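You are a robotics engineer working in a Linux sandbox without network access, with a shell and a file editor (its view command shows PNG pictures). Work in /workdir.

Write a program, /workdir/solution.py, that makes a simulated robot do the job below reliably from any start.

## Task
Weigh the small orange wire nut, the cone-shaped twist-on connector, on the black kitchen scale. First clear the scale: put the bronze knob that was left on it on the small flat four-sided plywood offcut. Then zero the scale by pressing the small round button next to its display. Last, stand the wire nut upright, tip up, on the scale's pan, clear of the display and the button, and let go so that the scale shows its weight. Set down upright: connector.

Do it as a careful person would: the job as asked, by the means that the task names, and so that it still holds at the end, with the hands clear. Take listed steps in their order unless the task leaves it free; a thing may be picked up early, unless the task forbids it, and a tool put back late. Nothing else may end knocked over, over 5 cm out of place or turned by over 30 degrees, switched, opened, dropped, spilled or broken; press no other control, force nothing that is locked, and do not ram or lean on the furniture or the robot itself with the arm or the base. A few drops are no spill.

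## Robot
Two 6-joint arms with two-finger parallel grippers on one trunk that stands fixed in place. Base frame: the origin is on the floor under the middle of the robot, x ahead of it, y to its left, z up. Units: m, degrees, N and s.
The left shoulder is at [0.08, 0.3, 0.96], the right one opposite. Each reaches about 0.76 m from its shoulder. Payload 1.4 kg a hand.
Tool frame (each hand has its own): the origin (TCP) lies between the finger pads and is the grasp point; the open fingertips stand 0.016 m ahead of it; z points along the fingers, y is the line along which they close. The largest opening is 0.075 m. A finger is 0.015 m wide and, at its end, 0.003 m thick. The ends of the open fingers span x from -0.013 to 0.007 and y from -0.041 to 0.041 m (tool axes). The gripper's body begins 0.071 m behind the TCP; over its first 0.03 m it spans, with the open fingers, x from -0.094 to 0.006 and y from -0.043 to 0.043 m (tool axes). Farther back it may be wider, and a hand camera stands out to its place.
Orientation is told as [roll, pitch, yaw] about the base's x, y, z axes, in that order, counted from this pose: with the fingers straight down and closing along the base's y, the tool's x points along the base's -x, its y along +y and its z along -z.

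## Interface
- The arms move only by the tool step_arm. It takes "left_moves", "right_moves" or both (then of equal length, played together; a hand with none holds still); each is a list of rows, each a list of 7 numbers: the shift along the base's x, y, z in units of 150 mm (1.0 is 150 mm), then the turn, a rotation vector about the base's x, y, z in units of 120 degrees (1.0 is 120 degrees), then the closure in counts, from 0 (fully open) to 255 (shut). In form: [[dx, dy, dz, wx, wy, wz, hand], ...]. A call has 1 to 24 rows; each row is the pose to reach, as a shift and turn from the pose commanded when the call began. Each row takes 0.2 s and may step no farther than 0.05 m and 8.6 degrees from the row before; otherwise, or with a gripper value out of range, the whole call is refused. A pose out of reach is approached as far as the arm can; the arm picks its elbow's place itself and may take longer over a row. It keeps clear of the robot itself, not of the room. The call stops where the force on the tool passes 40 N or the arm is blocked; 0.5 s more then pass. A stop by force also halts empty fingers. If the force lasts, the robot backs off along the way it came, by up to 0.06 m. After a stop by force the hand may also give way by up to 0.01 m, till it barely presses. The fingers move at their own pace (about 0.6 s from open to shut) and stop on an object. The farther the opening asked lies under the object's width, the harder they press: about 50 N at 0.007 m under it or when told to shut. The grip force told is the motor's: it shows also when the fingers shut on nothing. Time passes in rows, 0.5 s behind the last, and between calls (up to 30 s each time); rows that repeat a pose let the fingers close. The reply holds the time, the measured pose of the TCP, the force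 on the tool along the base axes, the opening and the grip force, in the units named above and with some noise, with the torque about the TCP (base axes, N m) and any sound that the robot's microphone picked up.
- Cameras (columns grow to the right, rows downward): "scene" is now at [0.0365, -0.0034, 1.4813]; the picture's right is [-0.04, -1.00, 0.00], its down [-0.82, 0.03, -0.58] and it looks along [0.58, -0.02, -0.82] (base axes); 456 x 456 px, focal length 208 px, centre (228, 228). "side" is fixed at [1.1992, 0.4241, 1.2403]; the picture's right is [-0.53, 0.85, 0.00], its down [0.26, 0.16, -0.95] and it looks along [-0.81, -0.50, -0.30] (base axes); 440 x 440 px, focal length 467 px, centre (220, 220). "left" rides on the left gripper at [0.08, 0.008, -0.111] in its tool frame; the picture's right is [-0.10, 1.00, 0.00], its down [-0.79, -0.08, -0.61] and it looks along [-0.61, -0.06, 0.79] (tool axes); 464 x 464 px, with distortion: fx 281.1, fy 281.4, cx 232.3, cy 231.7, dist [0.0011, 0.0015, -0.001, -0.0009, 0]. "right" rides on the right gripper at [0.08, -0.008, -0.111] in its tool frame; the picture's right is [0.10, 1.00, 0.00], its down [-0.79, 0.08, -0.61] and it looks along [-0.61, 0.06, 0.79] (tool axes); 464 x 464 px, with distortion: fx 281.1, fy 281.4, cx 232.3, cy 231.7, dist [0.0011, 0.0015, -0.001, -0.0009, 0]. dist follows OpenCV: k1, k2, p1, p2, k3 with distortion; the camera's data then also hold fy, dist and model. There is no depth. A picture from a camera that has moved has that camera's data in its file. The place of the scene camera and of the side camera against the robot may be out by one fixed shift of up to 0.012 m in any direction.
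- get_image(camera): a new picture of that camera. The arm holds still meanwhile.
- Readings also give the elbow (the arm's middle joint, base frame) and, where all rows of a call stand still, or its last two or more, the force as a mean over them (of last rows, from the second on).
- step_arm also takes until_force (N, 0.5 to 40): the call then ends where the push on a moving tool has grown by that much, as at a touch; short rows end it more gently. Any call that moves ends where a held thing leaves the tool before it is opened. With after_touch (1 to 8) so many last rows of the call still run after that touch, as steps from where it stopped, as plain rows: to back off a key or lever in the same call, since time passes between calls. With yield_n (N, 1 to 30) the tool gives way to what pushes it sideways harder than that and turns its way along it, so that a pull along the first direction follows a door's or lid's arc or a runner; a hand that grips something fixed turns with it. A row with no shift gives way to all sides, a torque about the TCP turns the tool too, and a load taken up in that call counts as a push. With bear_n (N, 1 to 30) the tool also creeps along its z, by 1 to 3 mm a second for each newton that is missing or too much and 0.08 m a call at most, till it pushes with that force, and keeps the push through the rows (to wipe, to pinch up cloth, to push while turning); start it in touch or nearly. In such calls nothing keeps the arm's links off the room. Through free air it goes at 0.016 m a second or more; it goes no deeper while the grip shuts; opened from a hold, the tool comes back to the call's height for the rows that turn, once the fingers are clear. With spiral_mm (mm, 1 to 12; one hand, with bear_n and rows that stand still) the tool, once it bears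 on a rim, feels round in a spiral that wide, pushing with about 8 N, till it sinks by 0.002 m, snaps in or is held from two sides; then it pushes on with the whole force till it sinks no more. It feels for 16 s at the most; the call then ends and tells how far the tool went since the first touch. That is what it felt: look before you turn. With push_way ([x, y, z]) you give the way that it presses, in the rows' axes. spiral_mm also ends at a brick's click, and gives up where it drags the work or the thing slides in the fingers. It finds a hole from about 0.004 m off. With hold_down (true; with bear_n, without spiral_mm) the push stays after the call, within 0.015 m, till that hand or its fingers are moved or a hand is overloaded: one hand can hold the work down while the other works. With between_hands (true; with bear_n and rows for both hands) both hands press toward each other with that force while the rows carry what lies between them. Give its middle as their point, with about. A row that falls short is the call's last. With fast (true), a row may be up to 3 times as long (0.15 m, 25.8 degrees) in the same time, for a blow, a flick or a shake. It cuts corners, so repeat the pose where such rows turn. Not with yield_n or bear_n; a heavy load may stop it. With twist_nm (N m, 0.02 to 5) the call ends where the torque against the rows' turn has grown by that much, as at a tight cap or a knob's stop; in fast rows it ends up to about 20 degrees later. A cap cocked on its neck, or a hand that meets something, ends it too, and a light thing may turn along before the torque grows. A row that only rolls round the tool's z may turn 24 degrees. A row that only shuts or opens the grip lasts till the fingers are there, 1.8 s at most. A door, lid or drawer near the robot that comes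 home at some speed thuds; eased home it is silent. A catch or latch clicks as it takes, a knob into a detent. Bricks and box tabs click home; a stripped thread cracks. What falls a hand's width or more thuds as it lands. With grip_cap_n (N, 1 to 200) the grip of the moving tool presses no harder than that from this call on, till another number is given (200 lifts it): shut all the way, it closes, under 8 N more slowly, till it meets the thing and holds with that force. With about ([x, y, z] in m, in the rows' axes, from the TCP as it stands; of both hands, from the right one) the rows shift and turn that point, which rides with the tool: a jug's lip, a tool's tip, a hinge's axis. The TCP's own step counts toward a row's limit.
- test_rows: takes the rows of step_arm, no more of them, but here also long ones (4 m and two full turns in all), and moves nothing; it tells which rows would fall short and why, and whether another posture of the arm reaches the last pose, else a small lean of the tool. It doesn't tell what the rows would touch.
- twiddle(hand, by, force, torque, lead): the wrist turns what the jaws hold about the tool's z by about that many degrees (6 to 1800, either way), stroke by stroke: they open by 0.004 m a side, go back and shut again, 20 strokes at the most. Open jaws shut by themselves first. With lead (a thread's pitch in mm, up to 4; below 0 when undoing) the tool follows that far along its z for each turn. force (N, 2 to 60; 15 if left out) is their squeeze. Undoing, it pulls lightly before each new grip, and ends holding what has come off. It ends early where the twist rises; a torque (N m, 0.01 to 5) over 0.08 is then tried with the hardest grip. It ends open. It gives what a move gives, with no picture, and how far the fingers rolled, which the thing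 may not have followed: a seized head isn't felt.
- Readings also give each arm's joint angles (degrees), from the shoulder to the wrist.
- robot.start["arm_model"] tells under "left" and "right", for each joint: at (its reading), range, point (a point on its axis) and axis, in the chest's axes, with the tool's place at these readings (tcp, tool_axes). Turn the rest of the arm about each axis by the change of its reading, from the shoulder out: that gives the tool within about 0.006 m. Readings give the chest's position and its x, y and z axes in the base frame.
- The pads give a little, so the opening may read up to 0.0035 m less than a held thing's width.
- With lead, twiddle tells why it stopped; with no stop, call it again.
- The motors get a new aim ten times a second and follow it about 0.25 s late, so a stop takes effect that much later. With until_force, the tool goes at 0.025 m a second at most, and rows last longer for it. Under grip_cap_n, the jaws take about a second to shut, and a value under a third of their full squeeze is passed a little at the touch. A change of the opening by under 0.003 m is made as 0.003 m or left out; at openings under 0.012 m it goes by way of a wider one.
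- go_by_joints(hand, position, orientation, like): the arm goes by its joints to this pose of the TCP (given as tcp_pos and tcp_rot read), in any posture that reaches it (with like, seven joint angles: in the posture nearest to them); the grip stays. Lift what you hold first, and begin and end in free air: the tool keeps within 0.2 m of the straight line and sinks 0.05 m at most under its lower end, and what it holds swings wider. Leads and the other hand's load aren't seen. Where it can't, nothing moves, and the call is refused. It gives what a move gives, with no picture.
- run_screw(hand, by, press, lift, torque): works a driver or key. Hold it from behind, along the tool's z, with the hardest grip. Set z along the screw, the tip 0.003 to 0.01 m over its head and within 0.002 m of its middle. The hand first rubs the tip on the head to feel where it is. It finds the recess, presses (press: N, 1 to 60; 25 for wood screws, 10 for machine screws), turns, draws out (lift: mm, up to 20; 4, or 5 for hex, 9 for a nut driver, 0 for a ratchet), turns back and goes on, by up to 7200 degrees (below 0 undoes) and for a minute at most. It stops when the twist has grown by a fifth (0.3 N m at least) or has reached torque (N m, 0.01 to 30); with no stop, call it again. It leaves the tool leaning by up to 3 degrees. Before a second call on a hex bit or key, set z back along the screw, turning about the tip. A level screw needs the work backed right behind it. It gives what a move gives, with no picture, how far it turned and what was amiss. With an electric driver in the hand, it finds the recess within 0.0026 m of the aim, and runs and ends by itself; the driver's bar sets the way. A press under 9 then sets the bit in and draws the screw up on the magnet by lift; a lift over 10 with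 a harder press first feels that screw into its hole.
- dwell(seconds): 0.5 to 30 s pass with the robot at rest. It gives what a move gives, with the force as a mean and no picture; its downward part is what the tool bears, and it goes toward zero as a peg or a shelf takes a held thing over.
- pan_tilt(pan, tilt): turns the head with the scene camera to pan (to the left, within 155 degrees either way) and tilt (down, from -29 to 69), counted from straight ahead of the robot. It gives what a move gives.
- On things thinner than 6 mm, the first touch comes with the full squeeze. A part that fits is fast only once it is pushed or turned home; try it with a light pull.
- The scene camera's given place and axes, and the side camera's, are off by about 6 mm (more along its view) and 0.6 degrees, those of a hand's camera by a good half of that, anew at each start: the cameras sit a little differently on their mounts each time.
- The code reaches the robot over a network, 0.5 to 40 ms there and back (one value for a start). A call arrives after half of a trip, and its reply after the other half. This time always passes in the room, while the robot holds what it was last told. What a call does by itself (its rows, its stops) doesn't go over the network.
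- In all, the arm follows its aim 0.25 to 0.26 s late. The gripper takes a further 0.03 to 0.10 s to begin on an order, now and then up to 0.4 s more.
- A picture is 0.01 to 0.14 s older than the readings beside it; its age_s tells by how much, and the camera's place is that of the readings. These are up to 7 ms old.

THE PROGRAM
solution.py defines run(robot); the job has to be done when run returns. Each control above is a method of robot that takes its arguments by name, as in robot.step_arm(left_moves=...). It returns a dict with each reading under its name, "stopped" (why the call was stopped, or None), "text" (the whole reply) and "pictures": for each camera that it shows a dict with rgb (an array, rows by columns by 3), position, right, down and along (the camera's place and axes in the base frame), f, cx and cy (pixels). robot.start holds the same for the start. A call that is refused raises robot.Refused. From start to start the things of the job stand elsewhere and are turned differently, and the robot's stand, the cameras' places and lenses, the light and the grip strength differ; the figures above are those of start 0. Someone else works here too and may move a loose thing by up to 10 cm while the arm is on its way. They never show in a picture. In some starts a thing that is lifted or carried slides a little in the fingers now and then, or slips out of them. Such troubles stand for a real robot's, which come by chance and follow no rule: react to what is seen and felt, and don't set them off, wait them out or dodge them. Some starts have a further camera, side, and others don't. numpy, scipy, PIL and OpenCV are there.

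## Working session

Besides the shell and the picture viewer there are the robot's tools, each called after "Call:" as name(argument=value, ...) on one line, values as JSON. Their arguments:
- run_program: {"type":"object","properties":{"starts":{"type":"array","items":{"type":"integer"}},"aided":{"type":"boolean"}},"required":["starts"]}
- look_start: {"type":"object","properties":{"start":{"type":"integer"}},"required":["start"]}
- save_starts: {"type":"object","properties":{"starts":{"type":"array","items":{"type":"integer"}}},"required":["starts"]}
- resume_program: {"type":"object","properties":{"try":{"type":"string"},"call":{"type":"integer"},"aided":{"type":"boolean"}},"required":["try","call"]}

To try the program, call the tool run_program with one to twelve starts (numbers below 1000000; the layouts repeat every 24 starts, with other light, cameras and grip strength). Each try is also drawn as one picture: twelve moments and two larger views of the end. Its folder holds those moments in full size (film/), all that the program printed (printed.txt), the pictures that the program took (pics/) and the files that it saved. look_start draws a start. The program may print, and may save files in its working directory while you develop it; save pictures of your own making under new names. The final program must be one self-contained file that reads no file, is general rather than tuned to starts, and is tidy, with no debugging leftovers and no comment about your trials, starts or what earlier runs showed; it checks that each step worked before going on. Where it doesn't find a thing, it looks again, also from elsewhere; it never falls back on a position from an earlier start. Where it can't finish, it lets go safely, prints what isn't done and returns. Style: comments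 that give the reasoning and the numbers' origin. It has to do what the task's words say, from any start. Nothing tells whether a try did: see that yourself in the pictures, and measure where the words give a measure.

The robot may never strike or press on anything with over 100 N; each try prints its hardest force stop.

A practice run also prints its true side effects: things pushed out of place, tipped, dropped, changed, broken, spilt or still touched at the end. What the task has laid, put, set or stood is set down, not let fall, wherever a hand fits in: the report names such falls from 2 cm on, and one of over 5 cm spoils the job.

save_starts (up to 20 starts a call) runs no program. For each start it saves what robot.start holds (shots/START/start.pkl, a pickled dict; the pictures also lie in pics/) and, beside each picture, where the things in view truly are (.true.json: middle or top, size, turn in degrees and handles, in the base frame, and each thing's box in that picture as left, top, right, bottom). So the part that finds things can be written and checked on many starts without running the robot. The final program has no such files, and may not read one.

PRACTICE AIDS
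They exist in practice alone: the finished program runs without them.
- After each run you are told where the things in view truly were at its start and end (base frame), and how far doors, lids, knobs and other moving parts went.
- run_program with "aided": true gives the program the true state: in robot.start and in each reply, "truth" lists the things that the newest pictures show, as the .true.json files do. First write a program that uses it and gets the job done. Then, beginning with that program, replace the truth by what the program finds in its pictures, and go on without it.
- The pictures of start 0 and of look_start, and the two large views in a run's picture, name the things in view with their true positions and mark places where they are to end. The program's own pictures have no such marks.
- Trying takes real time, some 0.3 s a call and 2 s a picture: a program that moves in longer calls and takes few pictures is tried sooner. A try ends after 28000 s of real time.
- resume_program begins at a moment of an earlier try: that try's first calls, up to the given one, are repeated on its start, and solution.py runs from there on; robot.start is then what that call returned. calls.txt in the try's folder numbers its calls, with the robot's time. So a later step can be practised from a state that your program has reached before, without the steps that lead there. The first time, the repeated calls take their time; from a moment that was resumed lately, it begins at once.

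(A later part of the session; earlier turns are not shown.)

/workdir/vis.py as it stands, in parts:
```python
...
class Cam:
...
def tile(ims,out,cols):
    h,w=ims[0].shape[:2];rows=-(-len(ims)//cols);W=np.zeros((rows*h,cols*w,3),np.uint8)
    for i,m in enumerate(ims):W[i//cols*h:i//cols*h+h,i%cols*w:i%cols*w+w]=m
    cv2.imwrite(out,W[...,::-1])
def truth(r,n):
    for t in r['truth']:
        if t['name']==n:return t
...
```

```bash
cd /workdir && cat summ.py && python summ.py && cat t6.py && cat mont.py && cat solution.py && ls runs runs/*
```

```text
import pickle, json, glob
for i in range(40):
    s=pickle.load(open(f'shots/{i}/start.pkl','rb'))
    th={}
    for f in glob.glob(f'shots/{i}/pics/*.true.json'):
        for t in json.load(open(f))['things']:
            th[t['name']]=t
    p=s['pictures']
    print(i, list(p), 'chest',s['chest position'],'L',s['left_tcp_pos'],'R',s['right_tcp_pos'], s['head pan, tilt'], [ (p[c]['f'],p[c]['rgb'].shape[0]) for c in p])
    for n,t in sorted(th.items()):
        if n in('cedar shim','third hinge screw'):continue
        print('     ',n,t.get('centre',t.get('top')),t.get('size'),t.get('yaw'),t.get('tilt'),t.get('foot_top_z'))
0 ['scene', 'right', 'left', 'side'] chest [0.0, 0.0002, 0.9599] L [0.3984, 0.2996, 0.8855] R [0.3974, -0.3002, 0.8845] [-2.4, 54.8] [(207.9, 456), (281.1, 464), (281.1, 464), (466.6, 440)]
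      bronze cabinet knob [0.658, 0.044, 0.911] [0.032, 0.032, 0.027] 164.0 0 [0.898, 0.925]
      kitchen scale [0.65, 0.0, 0.889] [0.17, 0.22, 0.018] -90.0 0 [0.88, 0.898]
      kitchen scale pan [0.668, 0.0, 0.898] [0.146, 0.14] -90.0 None None
      kitchen scale tare button [0.564, -0.055, 0.899] None None None None
      plywood offcut [0.658, -0.272, 0.889] [0.1, 0.075, 0.018] 1.0 0 [0.88, 0.898]
      shelf support clip [0.66, 0.26, 0.886] [0.028, 0.02, 0.012] 90.0 0 [0.88, 0.892]
      wire connector [0.701, 0.257, 0.892] [0.016, 0.016, 0.025] 124.0 0 [0.88, 0.905]
1 ['scene', 'right', 'left', 'side'] chest [0.0, -0.0001, 0.9601] L [0.3962, 0.2997, 0.8873] R [0.397, -0.3029, 0.8841] [1.6, 52.2] [(202.3, 456), (281.1, 464), (281.1, 464), (495.5, 440)]
      bronze cabinet knob [0.603, -0.051, 0.911] [0.032, 0.032, 0.027] -145.0 0 [0.898, 0.925]
      kitchen scale [0.65, 0.0, 0.889] [0.17, 0.22, 0.018] -90.0 0 [0.88, 0.898]
      kitchen scale pan [0.668, 0.0, 0.898] [0.146, 0.14] -90.0 None None
      kitchen scale tare button [0.564, -0.055, 0.899] None None None None
      plywood offcut [0.502, -0.206, 0.889] [0.1, 0.075, 0.018] 90.0 0 [0.88, 0.898]
      shelf support clip [0.66, 0.26, 0.886] [0.028, 0.02, 0.012] 90.0 0 [0.88, 0.892]
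      wire connector [0.616, 0.125, 0.892] [0.016, 0.016, 0.025] 179.0 0 [0.88, 0.905]
2 ['scene', 'right', 'left', 'side'] chest [-0.0001, 0.0, 0.9601] L [0.3985, 0.2974, 0.8851] R [0.3962, -0.3011, 0.8844] [-3.2, 48.0] [(208.6, 456), (281.1, 464), (281.1, 464), (424.2, 440)]
      bronze cabinet knob [0.673, -0.098, 0.911] [0.032, 0.032, 0.027] -146.0 0 [0.898, 0.925]
      fourth hinge screw [0.83, 0.354, 0.898] None None None None
      kitchen scale [0.65, -0.05, 0.889] [0.17, 0.22, 0.018] -90.0 0 [0.88, 0.898]
      kitchen scale pan [0.668, -0.05, 0.898] [0.146, 0.14] -90.0 None None
      kitchen scale tare button [0.564, -0.105, 0.899] None None None None
      plywood offcut [0.603, -0.37, 0.889] [0.1, 0.075, 0.018] -153.0 0 [0.88, 0.898]
      shelf support clip [0.66, 0.21, 0.886] [0.028, 0.02, 0.012] 90.0 0 [0.88, 0.892]
      wire connector [0.67, 0.265, 0.892] [0.016, 0.016, 0.025] 118.0 0 [0.88, 0.905]
3 ['scene', 'right', 'left', 'side'] chest [-0.0002, -0.0, 0.96] L [0.3959, 0.3016, 0.8858] R [0.3974, -0.3007, 0.8845] [2.6, 44.8] [(227.0, 456), (281.1, 464), (281.1, 464), (569.6, 440)]
      bronze cabinet knob [0.606, 0.045, 0.911] [0.032, 0.032, 0.027] -73.0 0 [0.898, 0.925]
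      kitchen scale [0.65, 0.1, 0.889] [0.17, 0.22, 0.018] -90.0 0 [0.88, 0.898]
      kitchen scale pan [0.668, 0.1, 0.898] [0.146, 0.14] -90.0 None None
      kitchen scale tare button [0.564, 0.045, 0.899] None None None None
      plywood offcut [0.653, -0.107, 0.889] [0.1, 0.075, 0.018] 23.0 0 [0.88, 0.898]
      shelf support clip [0.66, 0.36, 0.886] [0.028, 0.02, 0.012] 90.0 0 [0.88, 0.892]
      wire connector [0.731, 0.212, 0.892] [0.016, 0.016, 0.025] 158.0 0 [0.88, 0.905]
4 ['scene', 'right', 'left', 'side'] chest [0.0002, -0.0, 0.9601] L [0.3964, 0.2993, 0.8855] R [0.3992, -0.3023, 0.8843] [3.5, 49.4] [(220.2, 456), (281.1, 464), (281.1, 464), (604.4, 440)]
      bronze cabinet knob [0.622, -0.005, 0.911] [0.032, 0.032, 0.027] -123.0 0 [0.898, 0.925]
      kitchen scale [0.65, 0.0, 0.889] [0.17, 0.22, 0.018] -90.0 0 [0.88, 0.898]
      kitchen scale pan [0.668, 0.0, 0.898] [0.146, 0.14] -90.0 None None
      kitchen scale tare button [0.564, -0.055, 0.899] None None None None
      plywood offcut [0.672, -0.175, 0.889] [0.1, 0.075, 0.018] 57.0 0 [0.88, 0.898]
      shelf support clip [0.66, 0.26, 0.886] [0.028, 0.02, 0.012] 90.0 0 [0.88, 0.892]
      wire connector [0.738, 0.182, 0.892] [0.016, 0.016, 0.025] 31.0 0 [0.88, 0.905]
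5 ['scene', 'right', 'left', 'side'] chest [0.0, 0.0, 0.9598] L [0.3966, 0.3032, 0.8857] R [0.3975, -0.3027, 0.8843] [4.1, 53.2] [(172.9, 456), (281.1, 464), (281.1, 464), (565.6, 440)]
      bronze cabinet knob [0.739, 0.043, 0.911] [0.032, 0.032, 0.027] 82.0 0 [0.898, 0.925]
      kitchen scale [0.65, 0.05, 0.889] [0.17, 0.22, 0.018] -90.0 0 [0.88, 0.898]
      kitchen scale pan [0.668, 0.05, 0.898] [0.146, 0.14] -90.0 None None
      kitchen scale tare button [0.564, -0.005, 0.899] None None None None
      plywood offcut [0.516, -0.138, 0.889] [0.1, 0.075, 0.018] 63.0 0 [0.88, 0.898]
      second hinge screw [0.83, 0.214, 0.912] None None None None
      shelf support clip [0.66, 0.31, 0.886] [0.028, 0.02, 0.012] 90.0 0 [0.88, 0.892]
      wire connector [0.724, 0.332, 0.892] [0.016, 0.016, 0.025] -50.0 0 [0.88, 0.905]
6 ['scene', 'right', 'left', 'side'] chest [0.0001, 0.0, 0.9601] L [0.3979, 0.3001, 0.886] R [0.398, -0.3002, 0.8845] [-4.8, 49.5] [(233.9, 456), (281.1, 464), (281.1, 464), (472.7, 440)]
      bronze cabinet knob [0.596, 0.06, 0.911] [0.032, 0.032, 0.027] 46.0 0 [0.898, 0.925]
      kitchen scale [0.65, 0.0, 0.889] [0.17, 0.22, 0.018] -90.0 0 [0.88, 0.898]
      kitchen scale pan [0.668, 0.0, 0.898] [0.146, 0.14] -90.0 None None
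      kitchen scale tare button [0.564, -0.055, 0.899] None None None None
      plywood offcut [0.572, -0.261, 0.889] [0.1, 0.075, 0.018] -148.0 0 [0.88, 0.898]
      shelf support clip [0.66, 0.26, 0.886] [0.028, 0.02, 0.012] 90.0 0 [0.88, 0.892]
      wire connector [0.598, 0.109, 0.892] [0.016, 0.016, 0.025] -135.0 0 [0.88, 0.905]
7 ['scene', 'right', 'left', 'side'] chest [-0.0001, 0.0001, 0.9601] L [0.3966, 0.3004, 0.8849] R [0.3995, -0.3031, 0.884] [-9.6, 36.4] [(173.0, 456), (281.1, 464), (281.1, 464), (593.8, 440)]
      bronze cabinet knob [0.624, 0.064, 0.911] [0.032, 0.032, 0.027] 93.0 0 [0.898, 0.925]
      kitchen scale [0.65, 0.05, 0.889] [0.17, 0.22, 0.018] -90.0 0 [0.88, 0.898]
      kitchen scale pan [0.668, 0.05, 0.898] [0.146, 0.14] -90.0 None None
      kitchen scale tare button [0.564, -0.005, 0.899] None None None None
      plywood offcut [0.648, -0.114, 0.889] [0.1, 0.075, 0.018] 140.0 0 [0.88, 0.898]
      second hinge screw [0.83, 0.214, 0.912] None None None None
      shelf support clip [0.66, 0.31, 0.886] [0.028, 0.02, 0.012] 90.0 0 [0.88, 0.892]
      wire connector [0.715, 0.241, 0.892] [0.016, 0.016, 0.025] -62.0 0 [0.88, 0.905]
8 ['scene', 'right', 'left', 'side'] chest [-0.0001, 0.0001, 0.9599] L [0.3972, 0.299, 0.8842] R [0.3937, -0.3027, 0.884] [-7.2, 38.0] [(194.7, 456), (281.1, 464), (281.1, 464), (529.8, 440)]
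      bronze cabinet knob [0.617, 0.04, 0.911] [0.032, 0.032, 0.027] -113.0 0 [0.898, 0.925]
      kitchen scale [0.65, 0.05, 0.889] [0.17, 0.22, 0.018] -90.0 0 [0.88, 0.898]
      kitchen scale pan [0.668, 0.05, 0.898] [0.146, 0.14] -90.0 None None
      kitchen scale tare button [0.564, -0.005, 0.899] None None None None
      plywood offcut [0.604, -0.146, 0.889] [0.1, 0.075, 0.018] -142.0 0 [0.88, 0.898]
      second hinge screw [0.83, 0.214, 0.912] None None None None
      shelf support clip [0.66, 0.31, 0.886] [0.028, 0.02, 0.012] 90.0 0 [0.88, 0.892]
      wire connector [0.712, 0.249, 0.892] [0.016, 0.016, 0.025] 63.0 0 [0.88, 0.905]
9 ['scene', 'right', 'left', 'side'] chest [-0.0001, 0.0, 0.96] L [0.3988, 0.3011, 0.8847] R [0.397, -0.3033, 0.8843] [6.1, 43.2] [(197.9, 456), (281.1, 464), (281.1, 464), (568.9, 440)]
      bronze cabinet knob [0.618, 0.059, 0.911] [0.032, 0.032, 0.027] -141.0 0 [0.898, 0.925]
      kitchen scale [0.65, 0.05, 0.889] [0.17, 0.22, 0.018] -90.0 0 [0.88, 0.898]
      kitchen scale pan [0.668, 0.05, 0.898] [0.146, 0.14] -90.0 None None
      kitchen scale tare button [0.564, -0.005, 0.899] None None None None
      plywood offcut [0.577, -0.156, 0.889] [0.1, 0.075, 0.018] -112.0 0 [0.88, 0.898]
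      second hinge screw [0.83, 0.214, 0.912] None None None None
      shelf support clip [0.66, 0.31, 0.886] [0.028, 0.02, 0.012] 90.0 0 [0.88, 0.892]
      wire connector [0.698, 0.226, 0.892] [0.016, 0.016, 0.025] -20.0 0 [0.88, 0.905]
10 ['scene', 'right', 'left', 'side'] chest [-0.0001, 0.0, 0.9601] L [0.3966, 0.2973, 0.8847] R [0.3946, -0.3027, 0.8845] [-7.7, 55.1] [(215.8, 456), (281.1, 464), (281.1, 464), (521.1, 440)]
      bronze cabinet knob [0.631, 0.012, 0.911] [0.032, 0.032, 0.027] -54.0 0 [0.898, 0.925]
      kitchen scale [0.65, 0.0, 0.889] [0.17, 0.22, 0.018] -90.0 0 [0.88, 0.898]
      kitchen scale pan [0.668, 0.0, 0.898] [0.146, 0.14] -90.0 None None
      kitchen scale tare button [0.564, -0.055, 0.899] None None None None
      plywood offcut [0.694, -0.235, 0.889] [0.1, 0.075, 0.018] -95.0 0 [0.88, 0.898]
      shelf support clip [0.66, 0.26, 0.886] [0.028, 0.02, 0.012] 90.0 0 [0.88, 0.892]
      wire connector [0.643, 0.171, 0.892] [0.016, 0.016, 0.025] -42.0 0 [0.88, 0.905]
11 ['scene', 'right', 'left', 'side'] chest [-0.0002, 0.0002, 0.9599] L [0.3971, 0.2997, 0.885] R [0.397, -0.3033, 0.8843] [-12.1, 38.5] [(229.0, 456), (281.1, 464), (281.1, 464), (539.1, 440)]
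      bronze cabinet knob [0.682, 0.068, 0.911] [0.032, 0.032, 0.027] -20.0 0 [0.898, 0.925]
      kitchen scale [0.65, 0.0, 0.889] [0.17, 0.22, 0.018] -90.0 0 [0.88, 0.898]
      kitchen scale pan [0.668, 0.0, 0.898] [0.146, 0.14] -90.0 None None
      kitchen scale tare button [0.564, -0.055, 0.899] None None None None
      plywood offcut [0.644, -0.237, 0.889] [0.1, 0.075, 0.018] -53.0 0 [0.88, 0.898]
      shelf support clip [0.66, 0.26, 0.886] [0.028, 0.02, 0.012] 90.0 0 [0.88, 0.892]
      wire connector [0.648, 0.13, 0.892] [0.016, 0.016, 0.025] 77.0 0 [0.88, 0.905]
12 ['scene', 'right', 'left', 'side'] chest [0.0, -0.0001, 0.96] L [0.3962, 0.3027, 0.8864] R [0.3973, -0.3025, 0.8843] [-14.1, 53.6] [(209.6, 456), (281.1, 464), (281.1, 464), (493.5, 440)]
      bronze cabinet knob [0.619, -0.004, 0.911] [0.032, 0.032, 0.027] -25.0 0 [0.898, 0.925]
      kitchen scale [0.65, 0.05, 0.889] [0.17, 0.22, 0.018] -90.0 0 [0.88, 0.898]
      kitchen scale pan [0.668, 0.05, 0.898] [0.146, 0.14] -90.0 None None
      kitchen scale tare button [0.564, -0.005, 0.899] None None None None
      plywood offcut [0.598, -0.257, 0.889] [0.1, 0.075, 0.018] 96.0 0 [0.88, 0.898]
      second hinge screw [0.83, 0.214, 0.912] None None None None
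      shelf support clip [0.66, 0.31, 0.886] [0.028, 0.02, 0.012] 90.0 0 [0.88, 0.892]
      wire connector [0.614, 0.156, 0.892] [0.016, 0.016, 0.025] 95.0 0 [0.88, 0.905]
13 ['scene', 'right', 'left', 'side'] chest [0.0, -0.0001, 0.96] L [0.3974, 0.3029, 0.8856] R [0.3979, -0.3021, 0.8843] [10.2, 55.1] [(176.3, 456), (281.1, 464), (281.1, 464), (549.9, 440)]
      bronze cabinet knob [0.678, -0.037, 0.911] [0.032, 0.032, 0.027] -140.0 0 [0.898, 0.925]
      kitchen scale [0.65, 0.0, 0.889] [0.17, 0.22, 0.018] -90.0 0 [0.88, 0.898]
      kitchen scale pan [0.668, 0.0, 0.898] [0.146, 0.14] -90.0 None None
      kitchen scale tare button [0.564, -0.055, 0.899] None None None None
      plywood offcut [0.682, -0.168, 0.889] [0.1, 0.075, 0.018] -113.0 0 [0.88, 0.898]
      shelf support clip [0.66, 0.26, 0.886] [0.028, 0.02, 0.012] 90.0 0 [0.88, 0.892]
      wire connector [0.645, 0.222, 0.892] [0.016, 0.016, 0.025] -173.0 0 [0.88, 0.905]
14 ['scene', 'right', 'left', 'side'] chest [-0.0, 0.0, 0.96] L [0.3981, 0.2967, 0.8848] R [0.3973, -0.3, 0.8822] [-12.3, 36.3] [(209.2, 456), (281.1, 464), (281.1, 464), (460.9, 440)]
      bronze cabinet knob [0.656, -0.038, 0.911] [0.032, 0.032, 0.027] -155.0 0 [0.898, 0.925]
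      kitchen scale [0.65, -0.05, 0.889] [0.17, 0.22, 0.018] -90.0 0 [0.88, 0.898]
      kitchen scale pan [0.668, -0.05, 0.898] [0.146, 0.14] -90.0 None None
      kitchen scale tare button [0.564, -0.105, 0.899] None None None None
      plywood offcut [0.571, -0.35, 0.889] [0.1, 0.075, 0.018] -160.0 0 [0.88, 0.898]
      shelf support clip [0.66, 0.21, 0.886] [0.028, 0.02, 0.012] 90.0 0 [0.88, 0.892]
      wire connector [0.722, 0.247, 0.892] [0.016, 0.016, 0.025] 108.0 0 [0.88, 0.905]
15 ['scene', 'right', 'left', 'side'] chest [-0.0002, 0.0, 0.9599] L [0.397, 0.3006, 0.8863] R [0.398, -0.3013, 0.885] [5.6, 52.4] [(215.3, 456), (281.1, 464), (281.1, 464), (520.1, 440)]
      bronze cabinet knob [0.66, 0.024, 0.911] [0.032, 0.032, 0.027] -100.0 0 [0.898, 0.925]
      kitchen scale [0.65, 0.05, 0.889] [0.17, 0.22, 0.018] -90.0 0 [0.88, 0.898]
      kitchen scale pan [0.668, 0.05, 0.898] [0.146, 0.14] -90.0 None None
      kitchen scale tare button [0.564, -0.005, 0.899] None None None None
      plywood offcut [0.577, -0.161, 0.889] [0.1, 0.075, 0.018] 127.0 0 [0.88, 0.898]
      second hinge screw [0.83, 0.214, 0.912] None None None None
      shelf support clip [0.66, 0.31, 0.886] [0.028, 0.02, 0.012] 90.0 0 [0.88, 0.892]
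      wire connector [0.655, 0.23, 0.892] [0.016, 0.016, 0.025] 27.0 0 [0.88, 0.905]
16 ['scene', 'right', 'left', 'side'] chest [0.0002, 0.0, 0.96] L [0.3934, 0.3006, 0.8902] R [0.3967, -0.3006, 0.8848] [2.4, 50.5] [(210.0, 456), (281.1, 464), (281.1, 464), (604.4, 440)]
      bronze cabinet knob [0.619, -0.096, 0.911] [0.032, 0.032, 0.027] 165.0 0 [0.898, 0.925]
      flat marking pencil [0.77, 0.532, 0.883] [0.165, 0.014, 0.007] 98.0 0 [0.88, 0.887]
      fourth hinge screw [0.83, 0.304, 0.898] None None None None
      kitchen scale [0.65, -0.1, 0.889] [0.17, 0.22, 0.018] -90.0 0 [0.88, 0.898]
      kitchen scale pan [0.668, -0.1, 0.898] [0.146, 0.14] -90.0 None None
      kitchen scale tare button [0.564, -0.155, 0.899] None None None None
      plywood offcut [0.68, -0.265, 0.889] [0.1, 0.075, 0.018] 49.0 0 [0.88, 0.898]
      shelf support clip [0.66, 0.16, 0.886] [0.028, 0.02, 0.012] 90.0 0 [0.88, 0.892]
      wire connector [0.699, 0.097, 0.892] [0.016, 0.016, 0.025] 158.0 0 [0.88, 0.905]
17 ['scene', 'right', 'left', 'side'] chest [0.0, -0.0002, 0.9599] L [0.3981, 0.3031, 0.8852] R [0.3973, -0.303, 0.8842] [8.8, 49.0] [(192.8, 456), (281.1, 464), (281.1, 464), (604.4, 440)]
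      bronze cabinet knob [0.765, 0.023, 0.911] [0.032, 0.032, 0.027] 77.0 0 [0.898, 0.925]
      kitchen scale [0.7, 0.05, 0.889] [0.17, 0.22, 0.018] -90.0 0 [0.88, 0.898]
      kitchen scale pan [0.718, 0.05, 0.898] [0.146, 0.14] -90.0 None None
      kitchen scale tare button [0.614, -0.005, 0.899] None None None None
      plywood offcut [0.63, -0.139, 0.889] [0.1, 0.075, 0.018] 123.0 0 [0.88, 0.898]
< truncated lines 164-264 >
...2, 0.012] 90.0 0 [0.88, 0.892]
      wire connector [0.724, 0.332, 0.892] [0.016, 0.016, 0.025] -50.0 0 [0.88, 0.905]
30 ['scene', 'right', 'left', 'side'] chest [0.0001, 0.0, 0.9601] L [0.3978, 0.3027, 0.8864] R [0.398, -0.3005, 0.8848] [-16.8, 36.7] [(213.3, 456), (281.1, 464), (281.1, 464), (604.4, 440)]
      bronze cabinet knob [0.596, 0.06, 0.911] [0.032, 0.032, 0.027] 46.0 0 [0.898, 0.925]
      fourth hinge screw [0.83, 0.404, 0.898] None None None None
      kitchen scale [0.65, 0.0, 0.889] [0.17, 0.22, 0.018] -90.0 0 [0.88, 0.898]
      kitchen scale pan [0.668, 0.0, 0.898] [0.146, 0.14] -90.0 None None
      kitchen scale tare button [0.564, -0.055, 0.899] None None None None
      plywood offcut [0.572, -0.261, 0.889] [0.1, 0.075, 0.018] -148.0 0 [0.88, 0.898]
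      shelf support clip [0.66, 0.26, 0.886] [0.028, 0.02, 0.012] 90.0 0 [0.88, 0.892]
      wire connector [0.598, 0.109, 0.892] [0.016, 0.016, 0.025] -135.0 0 [0.88, 0.905]
31 ['scene', 'right', 'left', 'side'] chest [-0.0001, 0.0, 0.96] L [0.3969, 0.3011, 0.8842] R [0.4, -0.3031, 0.8844] [-0.6, 47.1] [(235.9, 456), (281.1, 464), (281.1, 464), (604.4, 440)]
      bronze cabinet knob [0.624, 0.064, 0.911] [0.032, 0.032, 0.027] 93.0 0 [0.898, 0.925]
      kitchen scale [0.65, 0.05, 0.889] [0.17, 0.22, 0.018] -90.0 0 [0.88, 0.898]
      kitchen scale pan [0.668, 0.05, 0.898] [0.146, 0.14] -90.0 None None
      kitchen scale tare button [0.564, -0.005, 0.899] None None None None
      plywood offcut [0.648, -0.114, 0.889] [0.1, 0.075, 0.018] 140.0 0 [0.88, 0.898]
      second hinge screw [0.83, 0.214, 0.912] None None None None
      shelf support clip [0.66, 0.31, 0.886] [0.028, 0.02, 0.012] 90.0 0 [0.88, 0.892]
      wire connector [0.715, 0.241, 0.892] [0.016, 0.016, 0.025] -62.0 0 [0.88, 0.905]
32 ['scene', 'right', 'left', 'side'] chest [0.0, 0.0001, 0.9601] L [0.3979, 0.3013, 0.8852] R [0.3936, -0.3029, 0.8841] [0.1, 47.8] [(213.9, 456), (281.1, 464), (281.1, 464), (518.1, 440)]
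      bronze cabinet knob [0.617, 0.04, 0.911] [0.032, 0.032, 0.027] -113.0 0 [0.898, 0.925]
      kitchen scale [0.65, 0.05, 0.889] [0.17, 0.22, 0.018] -90.0 0 [0.88, 0.898]
      kitchen scale pan [0.668, 0.05, 0.898] [0.146, 0.14] -90.0 None None
      kitchen scale tare button [0.564, -0.005, 0.899] None None None None
      plywood offcut [0.604, -0.146, 0.889] [0.1, 0.075, 0.018] -142.0 0 [0.88, 0.898]
      second hinge screw [0.83, 0.214, 0.912] None None None None
      shelf support clip [0.66, 0.31, 0.886] [0.028, 0.02, 0.012] 90.0 0 [0.88, 0.892]
      wire connector [0.712, 0.249, 0.892] [0.016, 0.016, 0.025] 63.0 0 [0.88, 0.905]
33 ['scene', 'right', 'left', 'side'] chest [0.0001, 0.0001, 0.9601] L [0.3983, 0.3028, 0.885] R [0.3968, -0.3034, 0.8841] [10.0, 41.9] [(189.8, 456), (281.1, 464), (281.1, 464), (604.4, 440)]
      bronze cabinet knob [0.618, 0.059, 0.911] [0.032, 0.032, 0.027] -141.0 0 [0.898, 0.925]
      kitchen scale [0.65, 0.05, 0.889] [0.17, 0.22, 0.018] -90.0 0 [0.88, 0.898]
      kitchen scale pan [0.668, 0.05, 0.898] [0.146, 0.14] -90.0 None None
      kitchen scale tare button [0.564, -0.005, 0.899] None None None None
      plywood offcut [0.577, -0.156, 0.889] [0.1, 0.075, 0.018] -112.0 0 [0.88, 0.898]
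      second hinge screw [0.83, 0.214, 0.912] None None None None
      shelf support clip [0.66, 0.31, 0.886] [0.028, 0.02, 0.012] 90.0 0 [0.88, 0.892]
      wire connector [0.698, 0.226, 0.892] [0.016, 0.016, 0.025] -20.0 0 [0.88, 0.905]
34 ['scene', 'right', 'left', 'side'] chest [-0.0001, 0.0001, 0.9599] L [0.3965, 0.3009, 0.8846] R [0.3943, -0.3028, 0.8847] [-7.5, 56.1] [(211.8, 456), (281.1, 464), (281.1, 464), (604.4, 440)]
      bronze cabinet knob [0.631, 0.012, 0.911] [0.032, 0.032, 0.027] -54.0 0 [0.898, 0.925]
      kitchen scale [0.65, 0.0, 0.889] [0.17, 0.22, 0.018] -90.0 0 [0.88, 0.898]
      kitchen scale pan [0.668, 0.0, 0.898] [0.146, 0.14] -90.0 None None
      kitchen scale tare button [0.564, -0.055, 0.899] None None None None
      plywood offcut [0.694, -0.235, 0.889] [0.1, 0.075, 0.018] -95.0 0 [0.88, 0.898]
      shelf support clip [0.66, 0.26, 0.886] [0.028, 0.02, 0.012] 90.0 0 [0.88, 0.892]
      wire connector [0.643, 0.171, 0.892] [0.016, 0.016, 0.025] -42.0 0 [0.88, 0.905]
35 ['scene', 'right', 'left', 'side'] chest [0.0002, -0.0001, 0.9599] L [0.3968, 0.3024, 0.8848] R [0.3969, -0.3033, 0.8845] [-11.6, 48.9] [(192.2, 456), (281.1, 464), (281.1, 464), (492.3, 440)]
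      bronze cabinet knob [0.682, 0.068, 0.911] [0.032, 0.032, 0.027] -20.0 0 [0.898, 0.925]
      kitchen scale [0.65, 0.0, 0.889] [0.17, 0.22, 0.018] -90.0 0 [0.88, 0.898]
      kitchen scale pan [0.668, 0.0, 0.898] [0.146, 0.14] -90.0 None None
      kitchen scale tare button [0.564, -0.055, 0.899] None None None None
      plywood offcut [0.644, -0.237, 0.889] [0.1, 0.075, 0.018] -53.0 0 [0.88, 0.898]
      shelf support clip [0.66, 0.26, 0.886] [0.028, 0.02, 0.012] 90.0 0 [0.88, 0.892]
      wire connector [0.648, 0.13, 0.892] [0.016, 0.016, 0.025] 77.0 0 [0.88, 0.905]
36 ['scene', 'right', 'left', 'side'] chest [-0.0001, -0.0001, 0.96] L [0.3965, 0.2995, 0.8865] R [0.3976, -0.2998, 0.884] [-9.9, 48.1] [(235.1, 456), (281.1, 464), (281.1, 464), (604.4, 440)]
      bronze cabinet knob [0.619, -0.004, 0.911] [0.032, 0.032, 0.027] -25.0 0 [0.898, 0.925]
      kitchen scale [0.65, 0.05, 0.889] [0.17, 0.22, 0.018] -90.0 0 [0.88, 0.898]
      kitchen scale pan [0.668, 0.05, 0.898] [0.146, 0.14] -90.0 None None
      kitchen scale tare button [0.564, -0.005, 0.899] None None None None
      plywood offcut [0.598, -0.257, 0.889] [0.1, 0.075, 0.018] 96.0 0 [0.88, 0.898]
      shelf support clip [0.66, 0.31, 0.886] [0.028, 0.02, 0.012] 90.0 0 [0.88, 0.892]
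      wire connector [0.614, 0.156, 0.892] [0.016, 0.016, 0.025] 95.0 0 [0.88, 0.905]
37 ['scene', 'right', 'left', 'side'] chest [0.0001, -0.0001, 0.9598] L [0.3982, 0.2997, 0.8857] R [0.3982, -0.3037, 0.8844] [2.5, 52.7] [(213.8, 456), (281.1, 464), (281.1, 464), (505.7, 440)]
      bronze cabinet knob [0.678, -0.037, 0.911] [0.032, 0.032, 0.027] -140.0 0 [0.898, 0.925]
      kitchen scale [0.65, 0.0, 0.889] [0.17, 0.22, 0.018] -90.0 0 [0.88, 0.898]
      kitchen scale pan [0.668, 0.0, 0.898] [0.146, 0.14] -90.0 None None
      kitchen scale tare button [0.564, -0.055, 0.899] None None None None
      plywood offcut [0.682, -0.168, 0.889] [0.1, 0.075, 0.018] -113.0 0 [0.88, 0.898]
      shelf support clip [0.66, 0.26, 0.886] [0.028, 0.02, 0.012] 90.0 0 [0.88, 0.892]
      wire connector [0.645, 0.222, 0.892] [0.016, 0.016, 0.025] -173.0 0 [0.88, 0.905]
38 ['scene', 'right', 'left', 'side'] chest [0.0001, -0.0, 0.96] L [0.3976, 0.3034, 0.8845] R [0.3977, -0.3011, 0.8831] [-1.4, 39.5] [(185.2, 456), (281.1, 464), (281.1, 464), (418.3, 440)]
      bronze cabinet knob [0.656, -0.038, 0.911] [0.032, 0.032, 0.027] -155.0 0 [0.898, 0.925]
      kitchen scale [0.65, -0.05, 0.889] [0.17, 0.22, 0.018] -90.0 0 [0.88, 0.898]
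      kitchen scale pan [0.668, -0.05, 0.898] [0.146, 0.14] -90.0 None None
      kitchen scale tare button [0.564, -0.105, 0.899] None None None None
      plywood offcut [0.571, -0.35, 0.889] [0.1, 0.075, 0.018] -160.0 0 [0.88, 0.898]
      shelf support clip [0.66, 0.21, 0.886] [0.028, 0.02, 0.012] 90.0 0 [0.88, 0.892]
      wire connector [0.722, 0.247, 0.892] [0.016, 0.016, 0.025] 108.0 0 [0.88, 0.905]
39 ['scene', 'right', 'left', 'side'] chest [-0.0, 0.0, 0.96] L [0.397, 0.3001, 0.8856] R [0.3981, -0.299, 0.8842] [-7.9, 48.1] [(217.2, 456), (281.1, 464), (281.1, 464), (603.2, 440)]
      bronze cabinet knob [0.66, 0.024, 0.911] [0.032, 0.032, 0.027] -100.0 0 [0.898, 0.925]
      kitchen scale [0.65, 0.05, 0.889] [0.17, 0.22, 0.018] -90.0 0 [0.88, 0.898]
      kitchen scale pan [0.668, 0.05, 0.898] [0.146, 0.14] -90.0 None None
      kitchen scale tare button [0.564, -0.005, 0.899] None None None None
      plywood offcut [0.577, -0.161, 0.889] [0.1, 0.075, 0.018] 127.0 0 [0.88, 0.898]
      shelf support clip [0.66, 0.31, 0.886] [0.028, 0.02, 0.012] 90.0 0 [0.88, 0.892]
      wire connector [0.655, 0.23, 0.892] [0.016, 0.016, 0.025] 27.0 0 [0.88, 0.905]
from vis import *
np.set_printoptions(suppress=True,linewidth=200,precision=2)
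def tips(rgb):
    f=cv2.GaussianBlur(rgb.astype(np.float32),(0,0),.8)
    w=f[...,0]-f[...,2]*.6
    out=[]
    for x0,x1 in((125,190),(280,345)):
        roi=w[160:260,x0:x1];lo,hi=np.percentile(roi,5),np.median(w[160:190,190:280])
        z=4;big=cv2.resize(roi,None,fx=z,fy=z,interpolation=cv2.INTER_CUBIC)
        lab,n=ndi.label(big<(lo+hi)/2);c=np.bincount(lab[-1]);c[0]=0;ys,xs=np.nonzero(lab==c.argmax())
        t=ys<ys.min()+2*z
        out.append([x0+(xs[t].mean()+.5)/z-.5,160+(ys.min())/z-.5])
    return np.array(out)
if __name__=='__main__':
  for h in('left','right'):
    A=[];ims=[];T=[]
    for st in range(40):
        s=pickle.load(open(f'shots/{st}/start.pkl','rb'));cam=Cam(s['pictures'][h]);u=tips(cam.rgb)
        d=cam.ray(u,MOUNT[h][0]);lam=np.linalg.lstsq(np.c_[-d[0],d[1]],[0,.078,0],rcond=None)[0]
        res=d[1]*lam[1]-d[0]*lam[0]-[0,.078,0]
        mid=(d[0]*lam[0]+d[1]*lam[1])/2+[.08,.008 if h=='left' else -.008,-.111]
        A.append(np.r_[mid*1000,res*1000]);T.append(u)
    A=np.array(A);print(h,A.mean(0),A.std(0),A.min(0),A.max(0));T=np.array(T);print(T.mean(0).ravel(),T.std(0).ravel())
import sys
from PIL import Image, ImageDraw
def mont(files,out,cols=4,size=464,label=True):
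    rows=(len(files)+cols-1)//cols
    W=Image.new('RGB',(cols*size,rows*size))
    for i,f in enumerate(files):
        im=Image.open(f).convert('RGB').resize((size,size),Image.BICUBIC)
        if ('_left' in f or '_right' in f) : im=im.rotate(180)
        if label: ImageDraw.Draw(im).text((3,3),f.replace('runs/','').replace('pics/',''),fill=(255,255,0))
        W.paste(im,((i%cols)*size,(i//cols)*size))
    W.save(out)
if __name__=='__main__':
    mont(sys.argv[3:],'v/m.png',int(sys.argv[1]),int(sys.argv[2]))
import numpy as np, pickle
from scipy.spatial.transform import Rotation as Rot
R0=np.diag([-1.,1,-1])
def tool(pitch,yaw,roll=0):
    return Rot.from_euler('z',yaw,degrees=True).as_matrix()@Rot.from_euler('y',-pitch,degrees=True).as_matrix()@R0@Rot.from_euler('z',roll,degrees=True).as_matrix()
def rd(r,h): return np.array(r[h+'_tcp_pos']),Rot.from_euler('xyz',r[h+'_tcp_rot'],degrees=True).as_matrix()@R0
class X:
    def __init__(s,robot):
        s.r=robot;s.last=robot.start;s.log=[]
        s.cmd={h:rd(robot.start,h) for h in('left','right')};s.g={'left':0,'right':0}
    def show(s,h,tag=''):
        r=s.last;p,R=rd(r,h);cp,cR=s.cmd[h]
        print(tag,h,'t',r['t'],'pos',p,'err mm',((p-cp)*1000).round(1),'deg',np.degrees(Rot.from_matrix(R@cR.T).as_rotvec()).round(1),'F',r[h+'_contact_force'],'T',r[h+'_torque'],'gap',r[h+'_finger_gap'],r[h+'_finger_force'],'q',r[h+'_joint angles'],'stop',r['stopped'])
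    def go(s,h,p,R=None,g=None,step=.03,hold=1,tag='',**kw):
        cp,cR=s.cmd[h]
        if R is None:R=cR
        if g is not None:s.g[h]=g
        p=np.array(p,float);d=p-cp;w=np.degrees(Rot.from_matrix(R@cR.T).as_rotvec())
        n=int(max(1,np.ceil(np.linalg.norm(d)/step),np.ceil(np.linalg.norm(w)/7)))
        rows=[[*(d*min(1,i/n)/.15),*(w*min(1,i/n)/120),s.g[h]] for i in range(1,n+1+hold)]
        s.last=s.r.step_arm(**{h+'_moves':rows},**kw);s.cmd[h]=(p,R)
        s.show(h,tag)
        if s.last['stopped']: print(s.last['text'].split('\n')[0:3]); s.cmd[h]=rd(s.last,h)
        return s.last
    def pic(s,c,tag=''):
        r=s.r.get_image(camera=c);s.last=r;s.log.append((tag,c,r));return r
    def save(s): pickle.dump(s.log,open('log.pkl','wb'))
def radial(h,p): return np.degrees(np.arctan2(p[1]-(.3 if h=='left' else -.3),p[0]-.06))
def rv(v): return Rot.from_rotvec(v).as_matrix()
class Kin:
    def __init__(s,m,chest=np.array([0,0,.96])):
        idx=[i for i in range(7) if np.linalg.norm(m['axis'][i])>.5]
        s.idx=idx
        s.at=np.array(m['at'])[idx]; s.rng=np.array(m['range'])[idx]
        s.pt=np.array(m['point'])[idx]+chest
        s.ax=np.array(m['axis'])[idx]; s.ax/=np.linalg.norm(s.ax,axis=1)[:,None]
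        s.tcp=np.array(m['tcp'])+chest; s.R=Rot.from_matrix(np.array(m['tool_axes']).T).as_matrix()
    def fk(s,q):
        R=np.eye(3);t=np.zeros(3);P=[];A=[]
        for i in range(6):
            P.append(R@s.pt[i]+t);A.append(R@s.ax[i])
            r=rv(s.ax[i]*np.radians(q[i]-s.at[i]))
            t=t+R@(s.pt[i]-r@s.pt[i]);R=R@r
        return R@s.tcp+t,R@s.R,np.array(P),np.array(A)
    def ik(s,p,R,q0=None):
        q=np.array(s.at if q0 is None else q0,float)
        for it in range(100):
            pp,RR,P,A=s.fk(q)
            e=np.r_[p-pp,.2*Rot.from_matrix(R@RR.T).as_rotvec()]
            if np.linalg.norm(e)<1e-4:break
            J=np.r_[np.cross(A,pp-P).T,.2*A.T]
            dq=np.degrees(J.T@np.linalg.solve(J@J.T+1e-4*np.eye(6),e))
            dq*=min(1,15/np.abs(dq).max())
            q=np.clip(q+dq,s.rng[:,0],s.rng[:,1]); q[2]=max(q[2],14)
        return q,np.linalg.norm(e)
def run(robot):
    x=X(robot);x.show=lambda *a,**k:None
    rng=np.random.default_rng(1);L=[]
    for h,sg in(('left',1),('right',-1)):
        k=Kin(robot.start['arm_model'][h])
        x.go(h,[.39,.3*sg,1.0],tool(15,0))
        p=np.array([.62,.15*sg,1.0]);R=tool(48,radial(h,p))
        x.go(h,p,R)
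        r=robot.go_by_joints(hand=h,position=list(p),orientation=list(Rot.from_matrix(R@R0).as_euler('xyz',degrees=True)))
        x.cmd[h]=(p,R)
        q0,e=k.ik(p,R)
        L.append((h,'abs',q0,r))
        # slow ramps of all joints, up and down
        seq=list(np.arange(1,13)*.25)+list(3-np.arange(1,25)*.25)+list(-3+np.arange(1,13)*.25)
        for a in seq:
            q=q0+a*np.array([1,1,-1,1.5,1.5,1.5]);pp,RR=k.fk(q)[:2]
            r=x.go(h,pp,RR,hold=0);L.append((h,'ramp',q,r))
        for i in range(30):
            q=q0+rng.uniform(-2,2,6)*[1,1,1,1.5,1.5,1.5];pp,RR=k.fk(q)[:2]
            r=x.go(h,pp,RR,hold=0,step=.005 if i%2 else .04);L.append((h,'rand',q,r))
            if i%5==0:
                r=robot.dwell(seconds=1.5);L.append((h,'dwell',q,r))
        L.append((h,'pic',q,robot.get_image(camera=h)))
        x.go(h,[.45,.45*sg,1.05],tool(30,sg*20))
    pickle.dump((robot.start,L),open('log.pkl','wb'))
runs:
003_start0
004_start0
004_start13
004_start18
004_start3
004_start7
005_start1
005_start4

runs/003_start0:
calls.txt
film
film.png
log.pkl
pics
printed.txt
solution.py

runs/004_start0:
calls.txt
film
film.png
log.pkl
pics
printed.txt
solution.py

runs/004_start13:
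calls.txt
film
film.png
log.pkl
pics
printed.txt
solution.py

runs/004_start18:
calls.txt
film
film.png
log.pkl
pics
printed.txt
solution.py

runs/004_start3:
calls.txt
film
film.png
log.pkl
pics
printed.txt
solution.py

runs/004_start7:
calls.txt
film
film.png
log.pkl
pics
printed.txt
solution.py

runs/005_start1:
calls.txt
film
film.png
log.pkl
pics
printed.txt
solution.py

runs/005_start4:
calls.txt
film
film.png
log.pkl
pics
printed.txt
solution.py
```

```bash
cd /workdir && ls runs/003_start0/pics | grep png | tr '\n' ' '; echo; ls runs/004_start7/pics | grep png | tr '\n' ' '; python mont.py 4 400 $(ls runs/003_start0/pics/*.png | head -16)
```

```text
000_left.png 000_right.png 000_scene.png 000_side.png 003_scene.png 005_right.png 007_right.png 010_right.png 012_right.png 016_left.png 018_left.png 020_left.png 022_left.png 023_side.png 027_left.png 028_side.png 039_left.png 040_side.png 041_scene.png 
000_left.png 000_right.png 000_scene.png 000_side.png 007_scene.png 010_right.png 013_right.png 015_right.png 017_right.png 019_right.png 021_right.png 024_right.png 026_right.png 028_right.png 030_right.png 032_right.png 035_right.png 037_right.png 040_right.png 046_left.png 048_left.png 050_left.png 053_left.png 055_left.png 057_left.png 059_left.png 061_left.png 064_left.png 066_left.png 068_left.png 071_left.png 073_left.png 076_left.png 
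```

View /workdir/v/m.png

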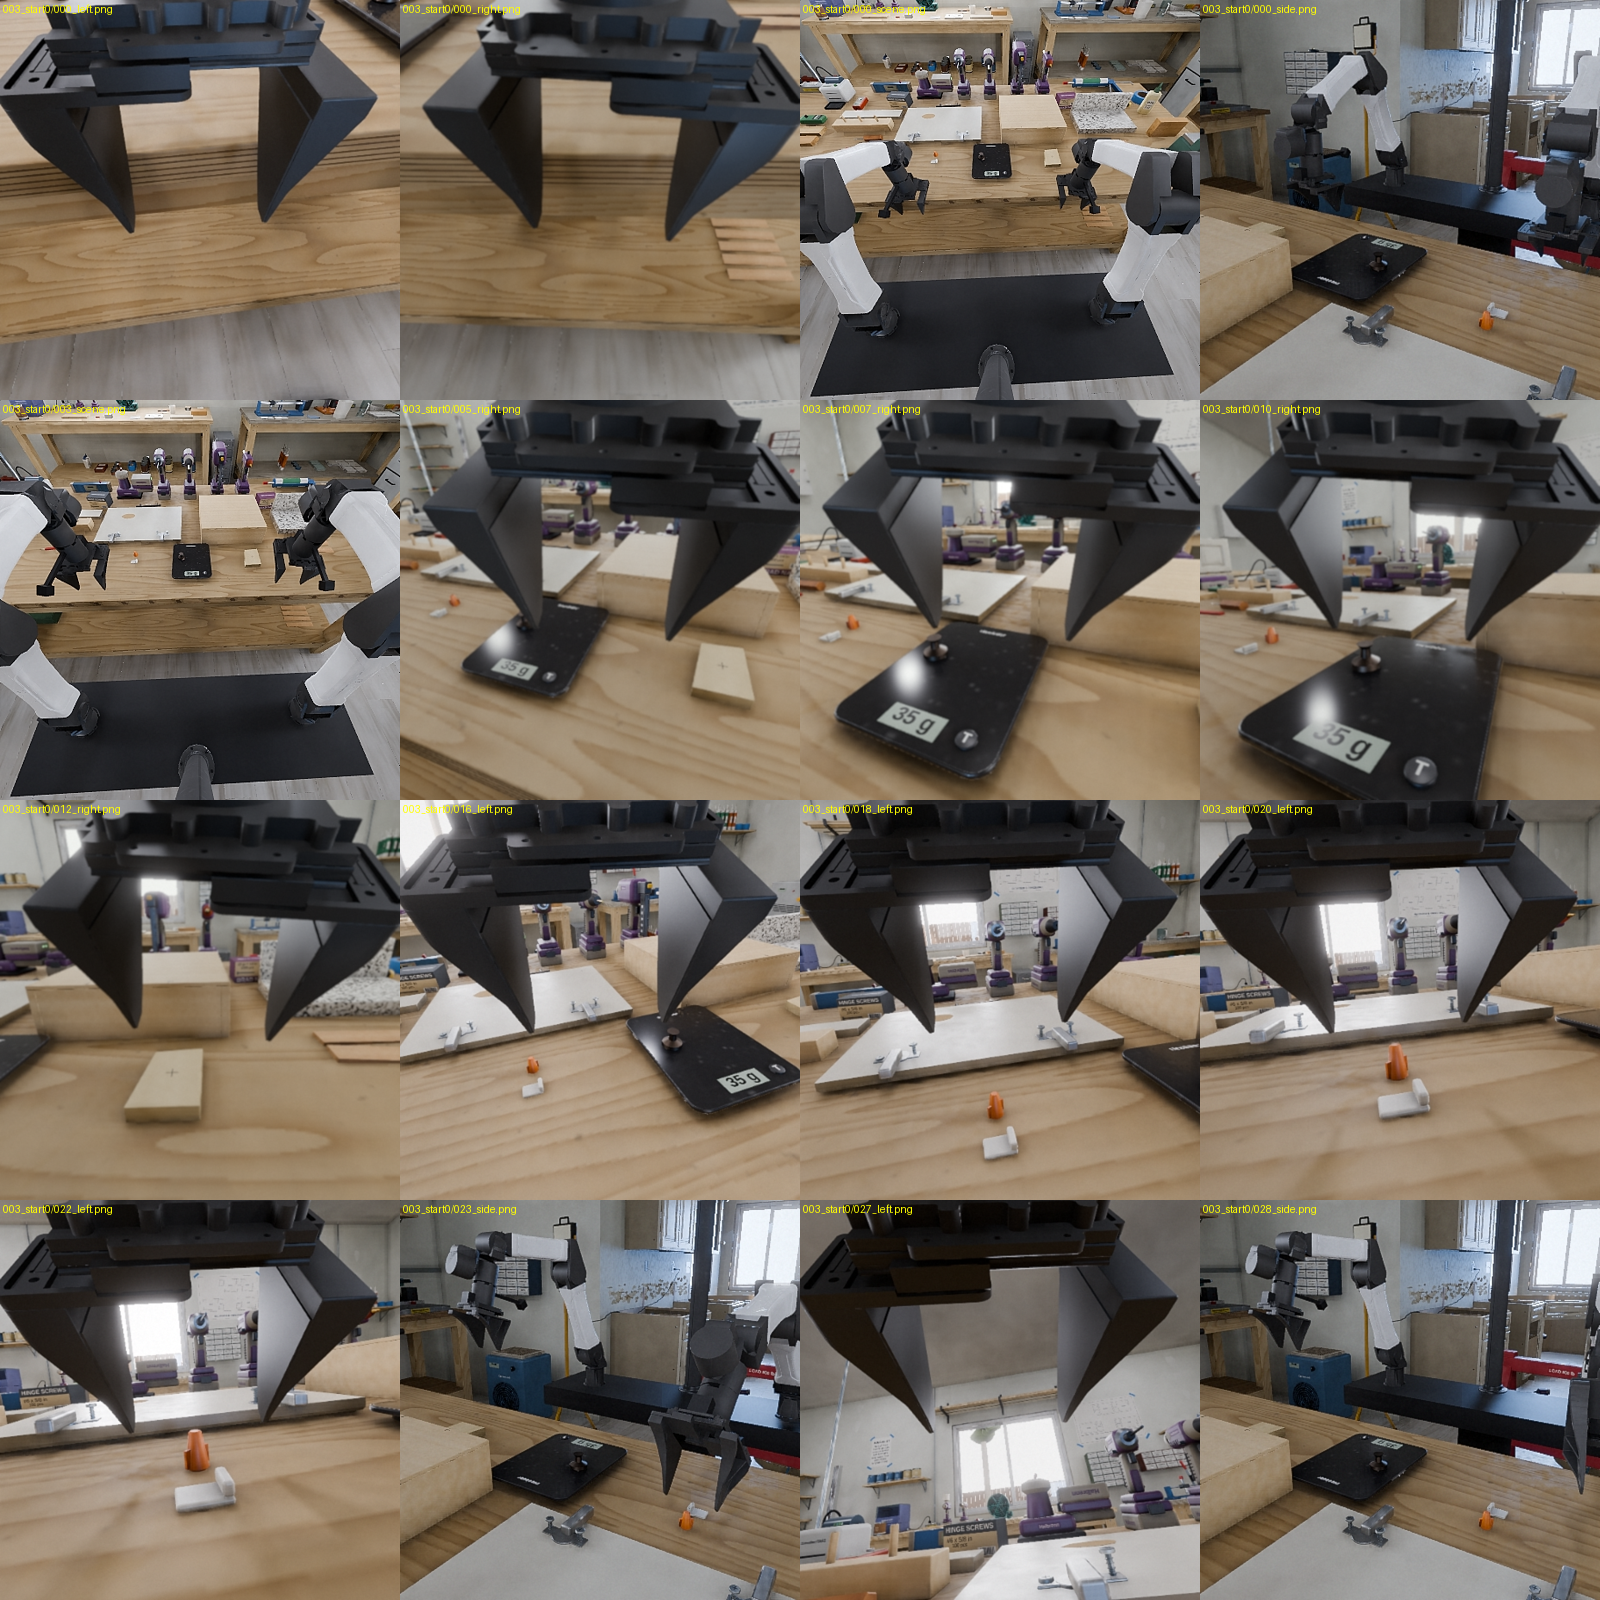

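View /workdir/runs/003_start0/film.png

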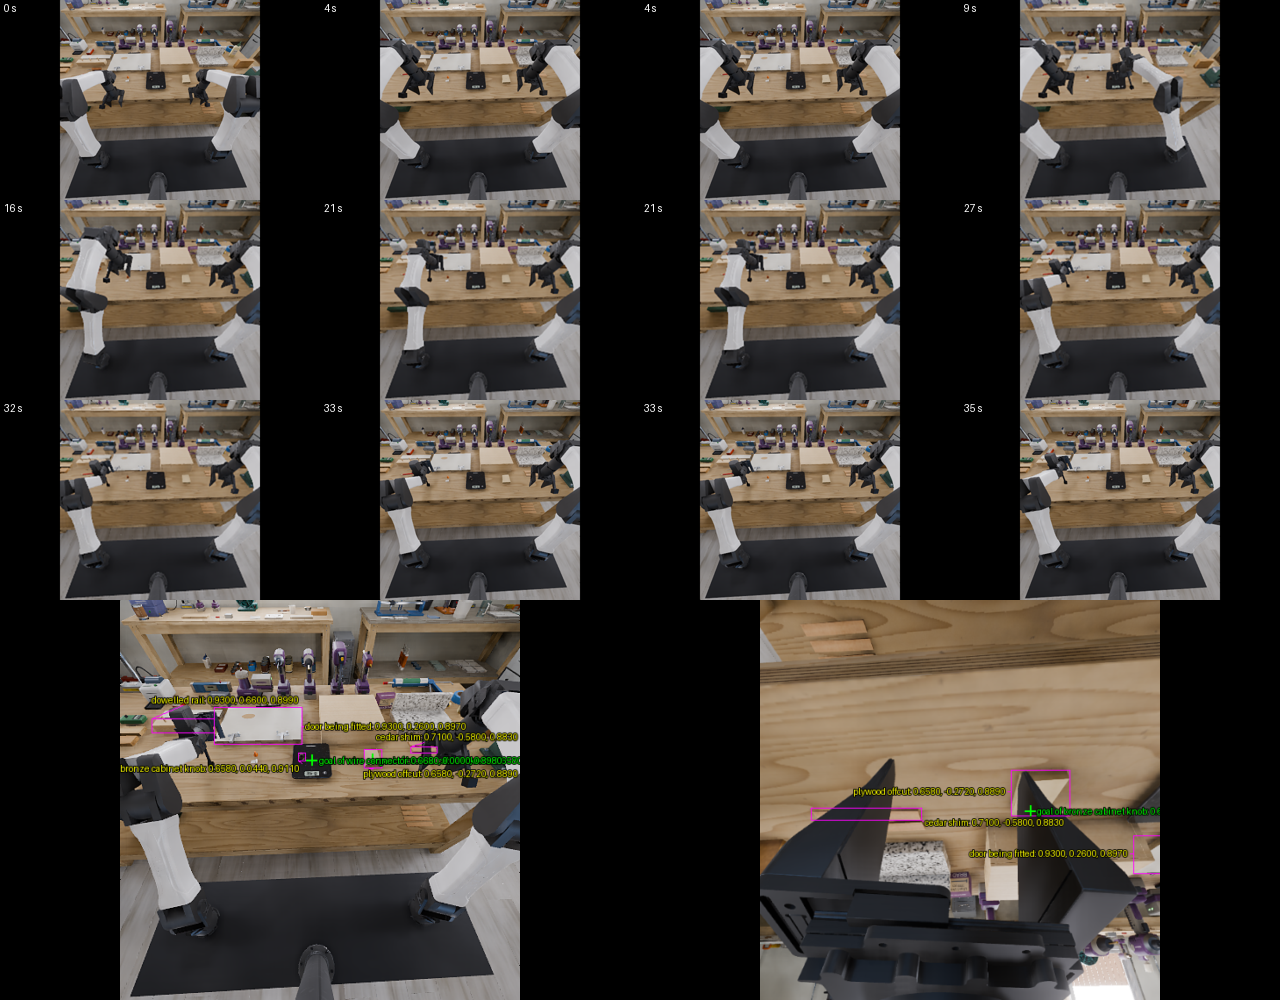

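```bash
cd /workdir && cat > t9.py <<'E'
from vis import *
ims=[]
for st in (0,3,7,13,18):
    L=pickle.load(open(f'runs/004_start{st}/log.pkl','rb'));n=0
    for i,(tag,c,r) in enumerate(L):
        if c=='scene':continue
        if i not in (1,2,5,9,13,14,15,19,23,27):continue
        t=truth(r,'bronze cabinet knob')
        if i==1 and st==0:print(t)
        cam=Cam(r['pictures'][c])
        if t is None: ims.append(np.zeros((160,160,3),np.uint8));continue
        b=t['box'] if 'box' in t else None
        if isinstance(b,dict):b=b[c]
        u=np.array([(b[0]+b[2])/2,(b[1]+b[3])/2]);w=max(b[2]-b[0],b[3]-b[1])*1.7
        s=160/w;M=np.array([[-s,0,80+s*u[0]],[0,-s,80+s*u[1]]])
        im=cv2.warpAffine(cam.rgb,M,(160,160),flags=cv2.INTER_CUBIC)
        ims.append((255*(im/255.)**.7).astype(np.uint8))
tile(ims,'v/m.png',10)
E
python t9.py
```

```text
{'name': 'bronze cabinet knob', 'centre': [0.658, 0.044, 0.911], 'size': [0.032, 0.032, 0.027], 'yaw': 164.0, 'tilt': 0, 'foot_top_z': [0.898, 0.925]}Traceback (most recent call last):
  File "/workdir/t9.py", line 14, in <module>
    u=np.array([(b[0]+b[2])/2,(b[1]+b[3])/2]);w=max(b[2]-b[0],b[3]-b[1])*1.7
                 ~^^^
TypeError: 'NoneType' object is not subscriptable
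```

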